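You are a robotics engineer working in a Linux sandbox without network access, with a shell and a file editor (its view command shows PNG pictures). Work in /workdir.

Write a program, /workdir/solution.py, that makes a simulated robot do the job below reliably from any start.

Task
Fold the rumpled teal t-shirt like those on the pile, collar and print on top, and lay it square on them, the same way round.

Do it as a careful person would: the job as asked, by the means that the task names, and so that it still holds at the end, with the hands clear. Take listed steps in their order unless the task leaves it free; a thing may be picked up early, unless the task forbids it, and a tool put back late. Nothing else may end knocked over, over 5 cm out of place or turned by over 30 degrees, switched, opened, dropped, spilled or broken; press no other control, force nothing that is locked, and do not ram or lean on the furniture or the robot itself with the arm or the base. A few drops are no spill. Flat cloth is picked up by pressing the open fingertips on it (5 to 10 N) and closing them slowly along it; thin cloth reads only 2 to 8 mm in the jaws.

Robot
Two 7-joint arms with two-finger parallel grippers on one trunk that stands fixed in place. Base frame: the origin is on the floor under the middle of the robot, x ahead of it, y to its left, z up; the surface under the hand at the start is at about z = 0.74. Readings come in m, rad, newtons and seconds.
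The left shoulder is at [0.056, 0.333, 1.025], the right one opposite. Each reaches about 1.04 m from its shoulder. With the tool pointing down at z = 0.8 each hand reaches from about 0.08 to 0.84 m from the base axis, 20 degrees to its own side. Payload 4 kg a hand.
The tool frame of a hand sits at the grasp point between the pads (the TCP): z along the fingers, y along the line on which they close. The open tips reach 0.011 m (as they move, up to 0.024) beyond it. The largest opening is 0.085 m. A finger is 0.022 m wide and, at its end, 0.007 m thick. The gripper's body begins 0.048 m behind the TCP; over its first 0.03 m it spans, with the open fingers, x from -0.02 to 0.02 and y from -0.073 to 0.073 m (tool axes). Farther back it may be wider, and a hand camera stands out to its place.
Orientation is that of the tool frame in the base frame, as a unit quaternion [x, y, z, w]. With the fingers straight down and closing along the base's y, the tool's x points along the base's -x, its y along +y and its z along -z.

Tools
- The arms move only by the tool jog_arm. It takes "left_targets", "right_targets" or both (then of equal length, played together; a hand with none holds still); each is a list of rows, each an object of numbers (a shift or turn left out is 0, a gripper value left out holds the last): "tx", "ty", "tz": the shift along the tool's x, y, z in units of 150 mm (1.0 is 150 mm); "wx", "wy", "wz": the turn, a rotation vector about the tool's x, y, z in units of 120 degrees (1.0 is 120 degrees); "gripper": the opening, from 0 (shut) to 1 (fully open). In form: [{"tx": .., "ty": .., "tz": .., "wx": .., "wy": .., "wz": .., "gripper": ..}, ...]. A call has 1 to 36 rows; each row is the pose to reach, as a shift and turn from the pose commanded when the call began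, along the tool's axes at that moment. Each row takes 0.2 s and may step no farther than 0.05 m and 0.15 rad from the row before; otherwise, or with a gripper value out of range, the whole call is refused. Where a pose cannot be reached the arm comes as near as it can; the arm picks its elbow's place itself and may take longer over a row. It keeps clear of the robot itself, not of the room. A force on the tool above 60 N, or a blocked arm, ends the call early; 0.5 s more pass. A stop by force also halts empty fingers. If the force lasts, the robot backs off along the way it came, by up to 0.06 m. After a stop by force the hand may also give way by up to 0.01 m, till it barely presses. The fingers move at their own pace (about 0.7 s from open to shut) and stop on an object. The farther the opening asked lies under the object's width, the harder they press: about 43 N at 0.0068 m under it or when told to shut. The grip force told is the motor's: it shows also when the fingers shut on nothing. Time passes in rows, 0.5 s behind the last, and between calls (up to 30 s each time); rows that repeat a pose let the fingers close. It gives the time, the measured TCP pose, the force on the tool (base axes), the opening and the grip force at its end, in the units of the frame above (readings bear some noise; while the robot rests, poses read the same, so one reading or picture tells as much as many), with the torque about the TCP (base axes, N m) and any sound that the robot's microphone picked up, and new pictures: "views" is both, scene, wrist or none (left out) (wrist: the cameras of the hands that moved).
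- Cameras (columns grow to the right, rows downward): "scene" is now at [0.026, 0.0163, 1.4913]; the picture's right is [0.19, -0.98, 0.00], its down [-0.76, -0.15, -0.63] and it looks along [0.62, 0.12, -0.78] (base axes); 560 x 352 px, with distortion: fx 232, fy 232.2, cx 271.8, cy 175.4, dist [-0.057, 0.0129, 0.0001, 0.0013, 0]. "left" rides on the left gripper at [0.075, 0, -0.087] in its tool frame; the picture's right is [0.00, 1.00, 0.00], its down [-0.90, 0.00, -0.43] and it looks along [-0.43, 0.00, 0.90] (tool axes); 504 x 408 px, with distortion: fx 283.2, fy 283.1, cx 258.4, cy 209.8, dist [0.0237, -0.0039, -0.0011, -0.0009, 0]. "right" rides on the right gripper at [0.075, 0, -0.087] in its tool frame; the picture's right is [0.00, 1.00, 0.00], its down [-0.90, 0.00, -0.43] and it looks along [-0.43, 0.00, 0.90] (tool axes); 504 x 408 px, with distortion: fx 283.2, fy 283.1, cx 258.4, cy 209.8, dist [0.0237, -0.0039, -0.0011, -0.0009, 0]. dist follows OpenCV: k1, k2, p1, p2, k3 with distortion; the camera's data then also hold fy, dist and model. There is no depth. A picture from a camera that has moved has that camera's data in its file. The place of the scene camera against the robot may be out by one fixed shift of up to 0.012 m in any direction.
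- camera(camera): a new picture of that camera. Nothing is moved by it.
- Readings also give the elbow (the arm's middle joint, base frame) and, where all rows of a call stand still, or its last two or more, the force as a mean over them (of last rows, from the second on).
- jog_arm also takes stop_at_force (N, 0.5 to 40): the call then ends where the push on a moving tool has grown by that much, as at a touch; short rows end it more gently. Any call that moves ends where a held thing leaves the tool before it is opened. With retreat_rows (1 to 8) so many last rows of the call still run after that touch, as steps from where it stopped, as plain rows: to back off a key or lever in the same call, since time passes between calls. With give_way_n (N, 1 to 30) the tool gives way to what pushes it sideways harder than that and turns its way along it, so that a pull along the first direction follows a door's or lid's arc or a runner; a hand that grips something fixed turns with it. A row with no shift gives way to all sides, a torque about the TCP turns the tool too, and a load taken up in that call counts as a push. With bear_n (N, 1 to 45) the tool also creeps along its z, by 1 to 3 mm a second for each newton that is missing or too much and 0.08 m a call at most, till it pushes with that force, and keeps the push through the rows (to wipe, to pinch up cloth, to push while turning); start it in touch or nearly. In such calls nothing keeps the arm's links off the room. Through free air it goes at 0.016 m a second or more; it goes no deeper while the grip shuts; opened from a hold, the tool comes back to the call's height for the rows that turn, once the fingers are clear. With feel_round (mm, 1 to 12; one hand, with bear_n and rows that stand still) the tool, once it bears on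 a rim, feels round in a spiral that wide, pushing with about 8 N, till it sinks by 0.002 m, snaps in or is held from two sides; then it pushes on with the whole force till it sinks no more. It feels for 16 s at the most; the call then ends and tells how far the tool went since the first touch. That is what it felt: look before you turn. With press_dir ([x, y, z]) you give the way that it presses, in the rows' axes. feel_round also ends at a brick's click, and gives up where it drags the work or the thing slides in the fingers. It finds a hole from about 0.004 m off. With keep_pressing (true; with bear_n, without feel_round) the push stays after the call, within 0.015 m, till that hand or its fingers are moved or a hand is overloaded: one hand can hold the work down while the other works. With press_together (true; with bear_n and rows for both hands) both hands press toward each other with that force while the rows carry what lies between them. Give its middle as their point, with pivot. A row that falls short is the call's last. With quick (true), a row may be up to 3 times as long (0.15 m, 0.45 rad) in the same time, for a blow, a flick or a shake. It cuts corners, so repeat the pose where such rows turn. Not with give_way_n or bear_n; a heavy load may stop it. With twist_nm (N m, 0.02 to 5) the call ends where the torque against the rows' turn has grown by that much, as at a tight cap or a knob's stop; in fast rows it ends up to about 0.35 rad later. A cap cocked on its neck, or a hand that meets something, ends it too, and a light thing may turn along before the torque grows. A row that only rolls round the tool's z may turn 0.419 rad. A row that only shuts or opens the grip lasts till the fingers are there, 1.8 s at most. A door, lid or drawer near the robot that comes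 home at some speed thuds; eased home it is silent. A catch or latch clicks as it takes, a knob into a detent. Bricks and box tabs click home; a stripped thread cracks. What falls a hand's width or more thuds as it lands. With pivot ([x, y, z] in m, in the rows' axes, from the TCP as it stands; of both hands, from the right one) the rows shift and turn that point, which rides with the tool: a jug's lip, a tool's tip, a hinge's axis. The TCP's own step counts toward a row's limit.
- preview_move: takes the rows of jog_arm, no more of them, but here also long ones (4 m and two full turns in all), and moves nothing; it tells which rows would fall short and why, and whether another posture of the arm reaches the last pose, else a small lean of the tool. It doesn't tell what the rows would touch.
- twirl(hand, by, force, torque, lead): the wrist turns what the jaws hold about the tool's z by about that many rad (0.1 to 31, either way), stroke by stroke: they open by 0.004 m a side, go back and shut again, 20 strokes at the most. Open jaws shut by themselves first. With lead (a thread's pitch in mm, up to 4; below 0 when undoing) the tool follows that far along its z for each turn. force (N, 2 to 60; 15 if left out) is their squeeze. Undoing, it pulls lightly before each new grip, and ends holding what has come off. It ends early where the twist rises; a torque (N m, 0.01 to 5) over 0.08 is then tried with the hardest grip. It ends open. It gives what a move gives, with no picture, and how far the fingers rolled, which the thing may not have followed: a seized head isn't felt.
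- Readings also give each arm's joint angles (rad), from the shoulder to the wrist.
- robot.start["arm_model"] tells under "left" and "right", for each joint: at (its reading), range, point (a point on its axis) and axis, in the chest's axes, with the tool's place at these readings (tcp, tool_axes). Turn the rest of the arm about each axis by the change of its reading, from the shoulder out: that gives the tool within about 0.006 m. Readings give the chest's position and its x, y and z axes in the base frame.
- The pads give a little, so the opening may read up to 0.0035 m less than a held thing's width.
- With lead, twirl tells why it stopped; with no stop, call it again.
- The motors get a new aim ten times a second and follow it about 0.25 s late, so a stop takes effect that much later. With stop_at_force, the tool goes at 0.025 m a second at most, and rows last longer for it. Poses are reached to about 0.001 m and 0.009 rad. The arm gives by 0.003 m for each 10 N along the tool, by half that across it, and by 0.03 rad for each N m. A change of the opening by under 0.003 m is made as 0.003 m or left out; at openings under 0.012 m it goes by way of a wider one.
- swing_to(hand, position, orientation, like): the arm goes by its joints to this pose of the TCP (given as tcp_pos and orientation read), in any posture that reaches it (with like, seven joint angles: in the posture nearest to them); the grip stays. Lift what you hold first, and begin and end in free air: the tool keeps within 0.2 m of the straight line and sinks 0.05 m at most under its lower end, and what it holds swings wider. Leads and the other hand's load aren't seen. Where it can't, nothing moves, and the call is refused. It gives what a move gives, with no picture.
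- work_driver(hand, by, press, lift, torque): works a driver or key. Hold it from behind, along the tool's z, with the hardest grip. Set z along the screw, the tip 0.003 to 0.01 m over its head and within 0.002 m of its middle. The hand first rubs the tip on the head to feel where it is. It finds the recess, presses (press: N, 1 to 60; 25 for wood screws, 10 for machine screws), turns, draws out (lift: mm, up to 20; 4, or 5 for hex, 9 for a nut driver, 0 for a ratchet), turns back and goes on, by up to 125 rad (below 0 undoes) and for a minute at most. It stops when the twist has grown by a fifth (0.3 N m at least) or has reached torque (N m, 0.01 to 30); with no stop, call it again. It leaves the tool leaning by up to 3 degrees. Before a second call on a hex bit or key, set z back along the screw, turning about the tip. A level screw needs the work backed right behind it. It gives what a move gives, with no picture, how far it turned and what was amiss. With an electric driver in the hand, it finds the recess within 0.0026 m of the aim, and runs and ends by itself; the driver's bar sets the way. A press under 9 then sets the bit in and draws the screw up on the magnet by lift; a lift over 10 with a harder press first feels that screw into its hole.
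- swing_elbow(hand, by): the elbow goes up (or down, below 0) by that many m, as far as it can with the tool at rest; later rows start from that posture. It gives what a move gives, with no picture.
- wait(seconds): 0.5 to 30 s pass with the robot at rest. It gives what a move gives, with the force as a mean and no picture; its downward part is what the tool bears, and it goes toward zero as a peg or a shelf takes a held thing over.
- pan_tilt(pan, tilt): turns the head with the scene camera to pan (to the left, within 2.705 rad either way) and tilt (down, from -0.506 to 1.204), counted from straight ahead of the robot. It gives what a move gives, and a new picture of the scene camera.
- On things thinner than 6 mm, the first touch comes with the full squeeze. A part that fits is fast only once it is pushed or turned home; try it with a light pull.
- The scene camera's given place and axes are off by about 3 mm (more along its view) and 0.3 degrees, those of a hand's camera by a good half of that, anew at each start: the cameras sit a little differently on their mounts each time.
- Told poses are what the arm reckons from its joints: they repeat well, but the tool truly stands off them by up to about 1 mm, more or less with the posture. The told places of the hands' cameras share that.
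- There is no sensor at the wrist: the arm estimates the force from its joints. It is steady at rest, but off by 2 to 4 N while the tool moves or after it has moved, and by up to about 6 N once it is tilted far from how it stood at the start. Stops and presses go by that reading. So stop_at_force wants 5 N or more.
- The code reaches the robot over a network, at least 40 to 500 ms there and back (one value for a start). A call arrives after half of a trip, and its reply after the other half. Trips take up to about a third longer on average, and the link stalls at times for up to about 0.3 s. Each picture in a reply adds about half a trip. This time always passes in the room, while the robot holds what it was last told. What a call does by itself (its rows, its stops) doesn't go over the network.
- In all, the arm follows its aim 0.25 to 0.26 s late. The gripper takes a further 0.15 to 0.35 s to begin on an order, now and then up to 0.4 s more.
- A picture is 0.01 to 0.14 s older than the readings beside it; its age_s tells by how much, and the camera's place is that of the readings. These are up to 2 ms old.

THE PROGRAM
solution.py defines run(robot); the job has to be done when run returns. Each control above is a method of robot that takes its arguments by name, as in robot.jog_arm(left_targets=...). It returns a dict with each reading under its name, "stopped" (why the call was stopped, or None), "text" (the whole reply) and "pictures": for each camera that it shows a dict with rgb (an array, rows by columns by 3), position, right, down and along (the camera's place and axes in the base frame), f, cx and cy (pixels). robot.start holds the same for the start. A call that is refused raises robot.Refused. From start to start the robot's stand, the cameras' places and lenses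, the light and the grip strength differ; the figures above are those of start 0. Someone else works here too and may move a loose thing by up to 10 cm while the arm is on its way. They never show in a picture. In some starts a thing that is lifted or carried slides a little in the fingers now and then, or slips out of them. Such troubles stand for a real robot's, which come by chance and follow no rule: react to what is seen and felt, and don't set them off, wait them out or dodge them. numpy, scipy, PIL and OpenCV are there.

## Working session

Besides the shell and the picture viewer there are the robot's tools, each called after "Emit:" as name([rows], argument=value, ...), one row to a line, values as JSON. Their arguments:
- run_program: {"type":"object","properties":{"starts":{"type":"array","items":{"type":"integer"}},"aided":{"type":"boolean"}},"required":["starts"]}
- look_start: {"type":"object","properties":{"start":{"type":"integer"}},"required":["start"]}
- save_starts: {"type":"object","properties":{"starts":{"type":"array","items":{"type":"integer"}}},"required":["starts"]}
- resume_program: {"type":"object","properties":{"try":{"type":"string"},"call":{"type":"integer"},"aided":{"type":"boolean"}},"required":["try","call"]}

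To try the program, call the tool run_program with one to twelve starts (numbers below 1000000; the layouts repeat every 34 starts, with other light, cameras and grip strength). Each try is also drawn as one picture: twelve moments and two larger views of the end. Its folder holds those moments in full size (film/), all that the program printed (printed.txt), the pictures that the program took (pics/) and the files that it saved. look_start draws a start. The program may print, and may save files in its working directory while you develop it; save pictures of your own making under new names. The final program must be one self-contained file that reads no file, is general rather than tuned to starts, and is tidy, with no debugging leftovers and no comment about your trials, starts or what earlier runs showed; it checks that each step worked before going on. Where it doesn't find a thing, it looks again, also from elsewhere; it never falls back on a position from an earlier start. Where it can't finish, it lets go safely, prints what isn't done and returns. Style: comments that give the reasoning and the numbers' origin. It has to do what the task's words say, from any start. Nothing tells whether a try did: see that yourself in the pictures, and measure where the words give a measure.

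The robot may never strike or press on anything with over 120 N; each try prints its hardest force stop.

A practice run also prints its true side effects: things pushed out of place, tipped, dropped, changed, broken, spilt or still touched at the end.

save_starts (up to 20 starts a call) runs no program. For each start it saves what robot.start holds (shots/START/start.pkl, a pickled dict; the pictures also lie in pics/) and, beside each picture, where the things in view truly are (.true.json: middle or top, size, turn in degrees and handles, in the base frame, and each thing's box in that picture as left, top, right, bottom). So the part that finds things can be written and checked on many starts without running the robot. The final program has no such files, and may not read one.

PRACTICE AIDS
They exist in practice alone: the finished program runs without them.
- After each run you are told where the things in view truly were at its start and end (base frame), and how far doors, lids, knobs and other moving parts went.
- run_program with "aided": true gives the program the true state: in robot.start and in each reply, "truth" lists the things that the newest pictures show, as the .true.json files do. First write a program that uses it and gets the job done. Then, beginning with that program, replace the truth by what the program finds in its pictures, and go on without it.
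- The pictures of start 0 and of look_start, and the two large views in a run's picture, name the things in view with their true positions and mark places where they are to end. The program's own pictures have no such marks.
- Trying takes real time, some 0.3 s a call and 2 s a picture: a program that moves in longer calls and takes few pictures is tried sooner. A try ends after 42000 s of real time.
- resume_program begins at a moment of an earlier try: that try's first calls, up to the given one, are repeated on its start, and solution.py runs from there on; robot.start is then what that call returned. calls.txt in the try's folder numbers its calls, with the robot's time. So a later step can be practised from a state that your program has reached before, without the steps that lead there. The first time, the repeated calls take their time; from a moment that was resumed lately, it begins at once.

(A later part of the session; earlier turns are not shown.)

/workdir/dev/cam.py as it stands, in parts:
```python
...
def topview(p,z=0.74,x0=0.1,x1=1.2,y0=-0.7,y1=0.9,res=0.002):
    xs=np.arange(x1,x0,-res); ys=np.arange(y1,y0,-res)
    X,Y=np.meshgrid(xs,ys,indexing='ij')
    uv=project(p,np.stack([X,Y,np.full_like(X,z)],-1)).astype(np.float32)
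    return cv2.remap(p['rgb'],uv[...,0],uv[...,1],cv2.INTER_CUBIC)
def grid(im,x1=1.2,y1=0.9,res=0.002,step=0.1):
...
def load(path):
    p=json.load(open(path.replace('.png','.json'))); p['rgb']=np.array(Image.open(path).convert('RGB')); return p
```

View /workdir/runs/005_start1/film.png

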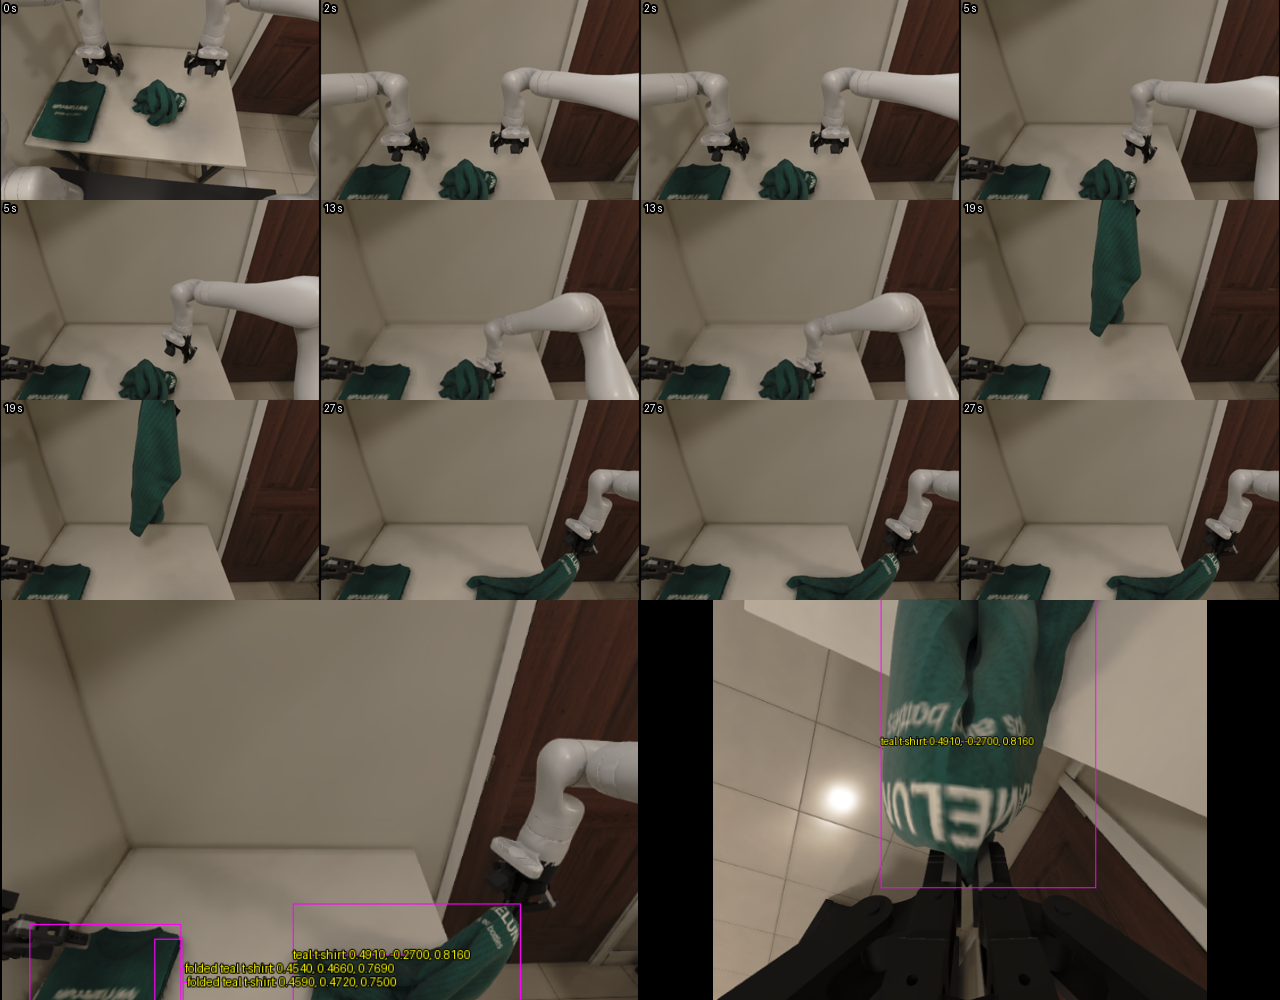

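View /workdir/runs/005_start4/film.png

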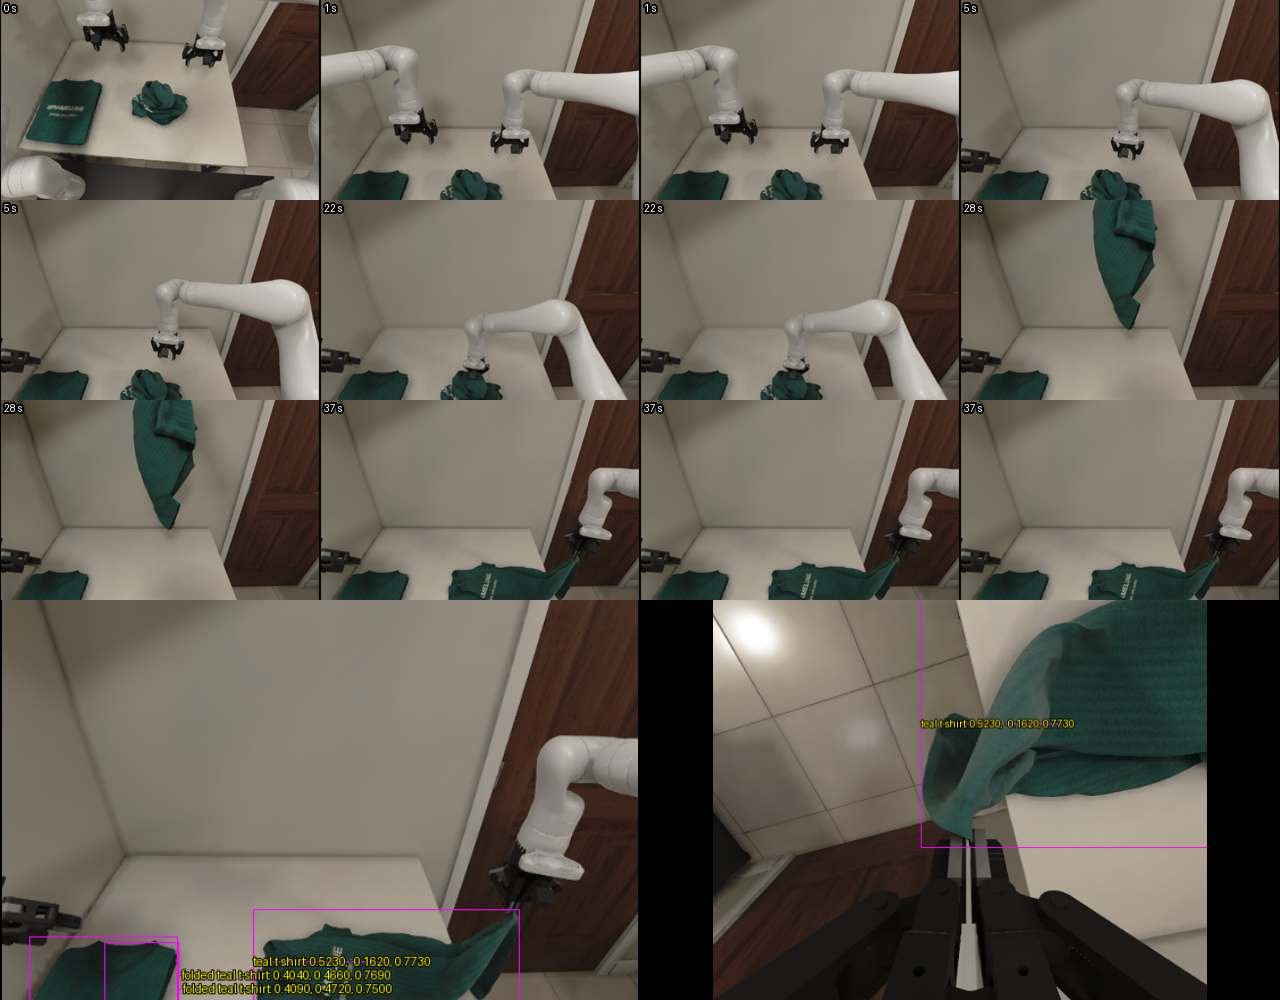

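```bash
cd /workdir; grep -h "above" runs/005_start{1,3,4}/printed.txt | cut -c130-900; grep -h -A1 "above" runs/005_start{1,3,4,7,12}/printed.txt | grep off | cut -c1-400; ls runs/005_start4/pics; cd dev; python3 -c "
from cam import *
import glob
rows=[]
for s in (1,3,4,13):
    fs=sorted(glob.glob(f'../runs/005_start{s}/pics/00[6-8]_scene.png'))
    ims=[load(f)['rgb'] for f in fs]
    rows.append(np.hstack([cv2.resize(((i[:,130:560]/255.)**0.7*255).astype(np.uint8),None,fx=1.3,fy=1.3,interpolation=cv2.INTER_CUBIC) for i in ims]))
Image.fromarray(np.vstack([np.hstack(rows[:2]),np.hstack(rows[2:])])).resize((1900,780)).save('t.png')
"
```

```text
n row 7 (left hand): the arm was blocked; the commanded pose is now the measured one
in row 8 (left hand): the arm was blocked; the commanded pose is now the measured one
 row 8 (left hand): the arm was blocked; the commanded pose is now the measured one
   off left 0.1485 0.494 clock: 5.3; left_tcp_pos: [0.3507, 0.3633, 1.0836]; left_orientation: [-0.004, 0.947, -0.248, 0.206]; left_wrist_force: [-0.1, 1.8, 1.3]; left_torque: [-0.07, 0.1, -0.18]; left_opening: 0.0851; left_grasp_force: 0.1; left_joint angles: [-2.014, 0.763, -2.066, 2.032, 0.208, 1.04, 3.04]; left_elbow: [-0.076, 
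   off left 0.1107 0.383 clock: 4.8; left_tcp_pos: [0.3258, 0.3842, 1.1032]; left_orientation: [-0.002, 0.927, -0.289, 0.238]; left_wrist_force: [0.0, 2.2, 0.5]; left_torque: [-0.19, -0.13, -0.21]; left_opening: 0.0853; left_grasp_force: 0.1; left_joint angles: [-2.035, 0.977, -2.178, 2.021, 0.302, 1.133, 2.943]; left_elbow: [-0.10
   off left 0.131 0.434 clock: 5.2; left_tcp_pos: [0.342, 0.3638, 1.1143]; left_orientation: [-0.003, 0.937, -0.27, 0.224]; left_wrist_force: [-1.3, 0.0, 1.3]; left_torque: [0.08, -0.11, 0.03]; left_opening: 0.0853; left_grasp_force: 0.0; left_joint angles: [-2.072, 0.794, -2.135, 1.988, 0.159, 1.096, 3.056]; left_elbow: [-0.0959,
   off left 0.0514 0.389 clock: 4.9; left_tcp_pos: [0.5462, 0.1694, 0.9395]; left_orientation: [0.554, 0.832, 0.001, 0.003]; left_wrist_force: [1.7, 0.7, 0.0]; left_torque: [0.04, 0.33, -0.03]; left_opening: 0.0514; left_grasp_force: 0.1; left_joint angles: [-0.216, 1.407, -2.032, 1.414, 1.473, 2.046, 3.056]; left_elbow: [0.4611, 0
   off left 0.0494 0.331 clock: 4.8; left_tcp_pos: [0.5352, 0.1538, 0.9358]; left_orientation: [0.578, 0.816, 0.0, 0.002]; left_wrist_force: [1.2, 1.3, 0.9]; left_torque: [-0.12, 0.29, 0.09]; left_opening: 0.0515; left_grasp_force: 0.2; left_joint angles: [-0.187, 1.419, -2.04, 1.44, 1.471, 2.049, 3.061]; left_elbow: [0.4649, 0.421
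000_left.json
000_left.png
000_right.json
000_right.png
000_scene.json
000_scene.png
001_scene.json
001_scene.png
002_left.json
002_left.png
002_right.json
002_right.png
002_scene.json
002_scene.png
004_right.json
004_right.png
005_right.json
005_right.png
007_right.json
007_right.png
007_scene.json
007_scene.png
008_left.json
008_left.png
009_right.json
009_right.png
009_scene.json
009_scene.png
```

View /workdir/dev/t.png

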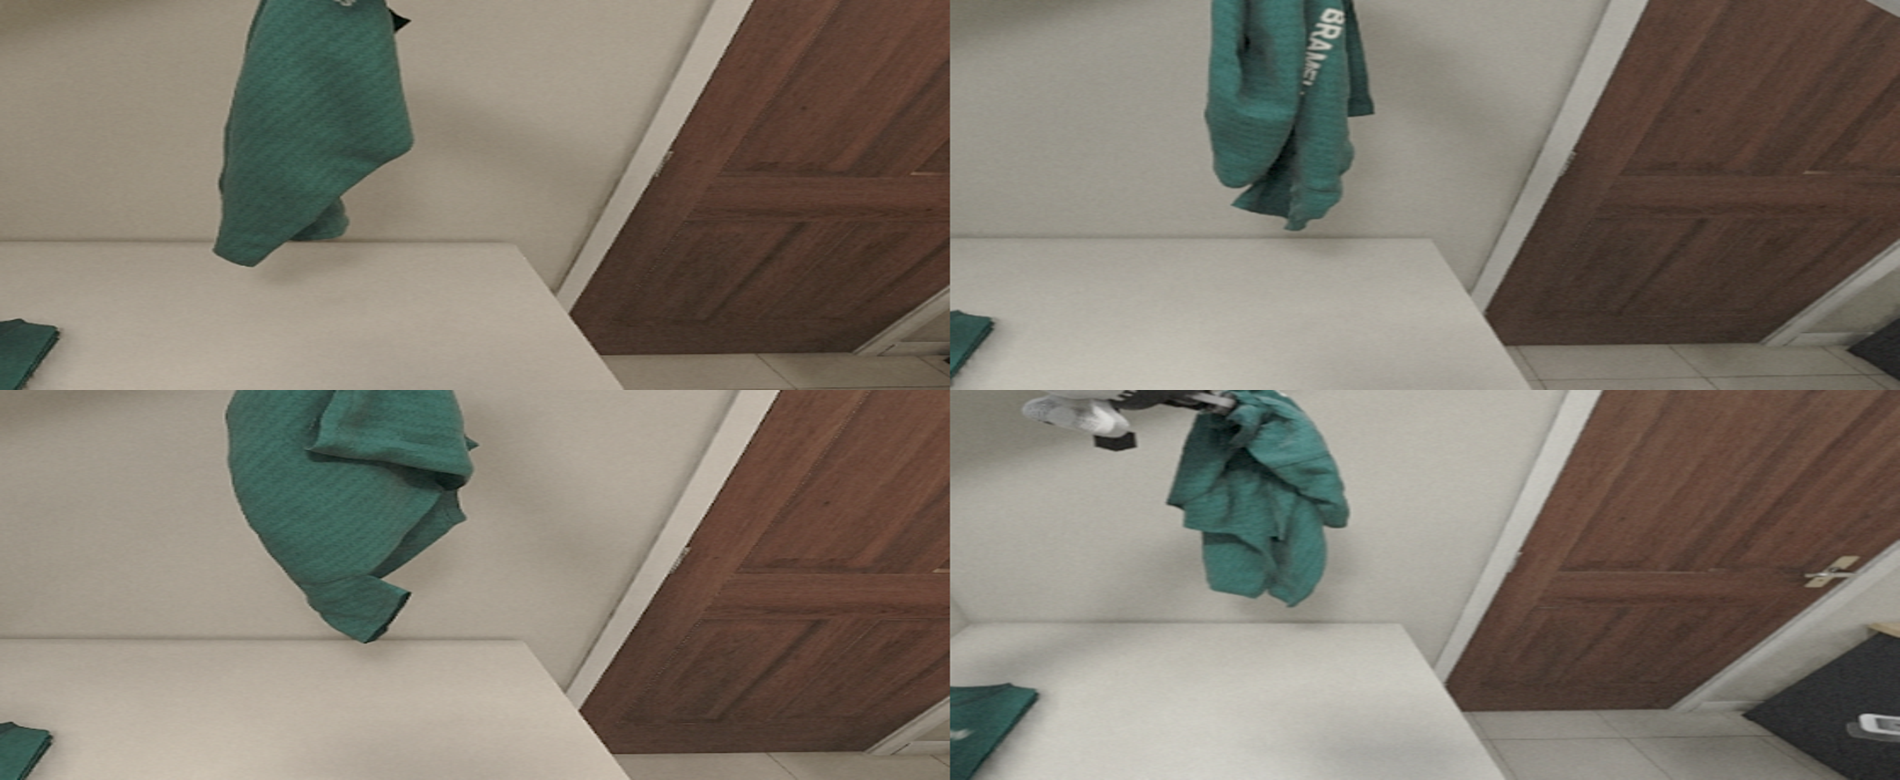

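```bash
cd /workdir; for s in 1 3 4; do grep -h -A1 "above" runs/005_start$s/printed.txt | grep off | cut -c200-400; done; cat runs/005_start4/calls.txt; cd dev; python3 -c "
from cam import *
g=lambda i:((i/255.)**0.7*255).astype(np.uint8)
a=grid(g(topview(load('../runs/005_start4/pics/009_scene.png'),0.745,0.3,0.85,-0.5,0.3,0.001)),0.85,0.3,0.001)
ims=[g(load(f'../runs/005_start{s}/pics/{n}.png')['rgb']) for s,n in ((4,'008_left'),(3,'008_left'),(1,'008_left'),(13,'008_right'),(3,'009_right'),(3,'007_right'),(4,'007_right'),(13,'009_left'))]
W=np.zeros((816+560,2016,3),np.uint8); W[:408]=np.hstack(ims[:4]); W[408:816]=np.hstack(ims[4:]); W[816:816+a.shape[0],:a.shape[1]]=a
b=cv2.resize(g(load('../runs/005_start3/pics/005_right.png')['rgb']),None,fx=1.2,fy=1.2); W[816:816+b.shape[0],810:810+b.shape[1]]=b
b=cv2.resize(g(load('../runs/005_start3/pics/002_right.png')['rgb']),None,fx=1.18,fy=1.18); W[816:816+b.shape[0],1418:1418+b.shape[1]]=b
Image.fromarray(W).save('t.png')
"
```

```text
ft_opening: 0.0851; left_grasp_force: 0.1; left_joint angles: [-2.014, 0.763, -2.066, 2.032, 0.208, 1.04, 3.04]; left_elbow: [-0.076, 
eft_opening: 0.0853; left_grasp_force: 0.1; left_joint angles: [-2.035, 0.977, -2.178, 2.021, 0.302, 1.133, 2.943]; left_elbow: [-0.10
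opening: 0.0853; left_grasp_force: 0.0; left_joint angles: [-2.072, 0.794, -2.135, 1.988, 0.159, 1.096, 3.056]; left_elbow: [-0.0959,
1 1.5 s pan_tilt
2 5.2 s jog_arm
3 7.3 s jog_arm
4 9.4 s jog_arm
5 22.2 s jog_arm
6 28.4 s jog_arm
7 29.2 s camera
8 36.8 s jog_arm
```

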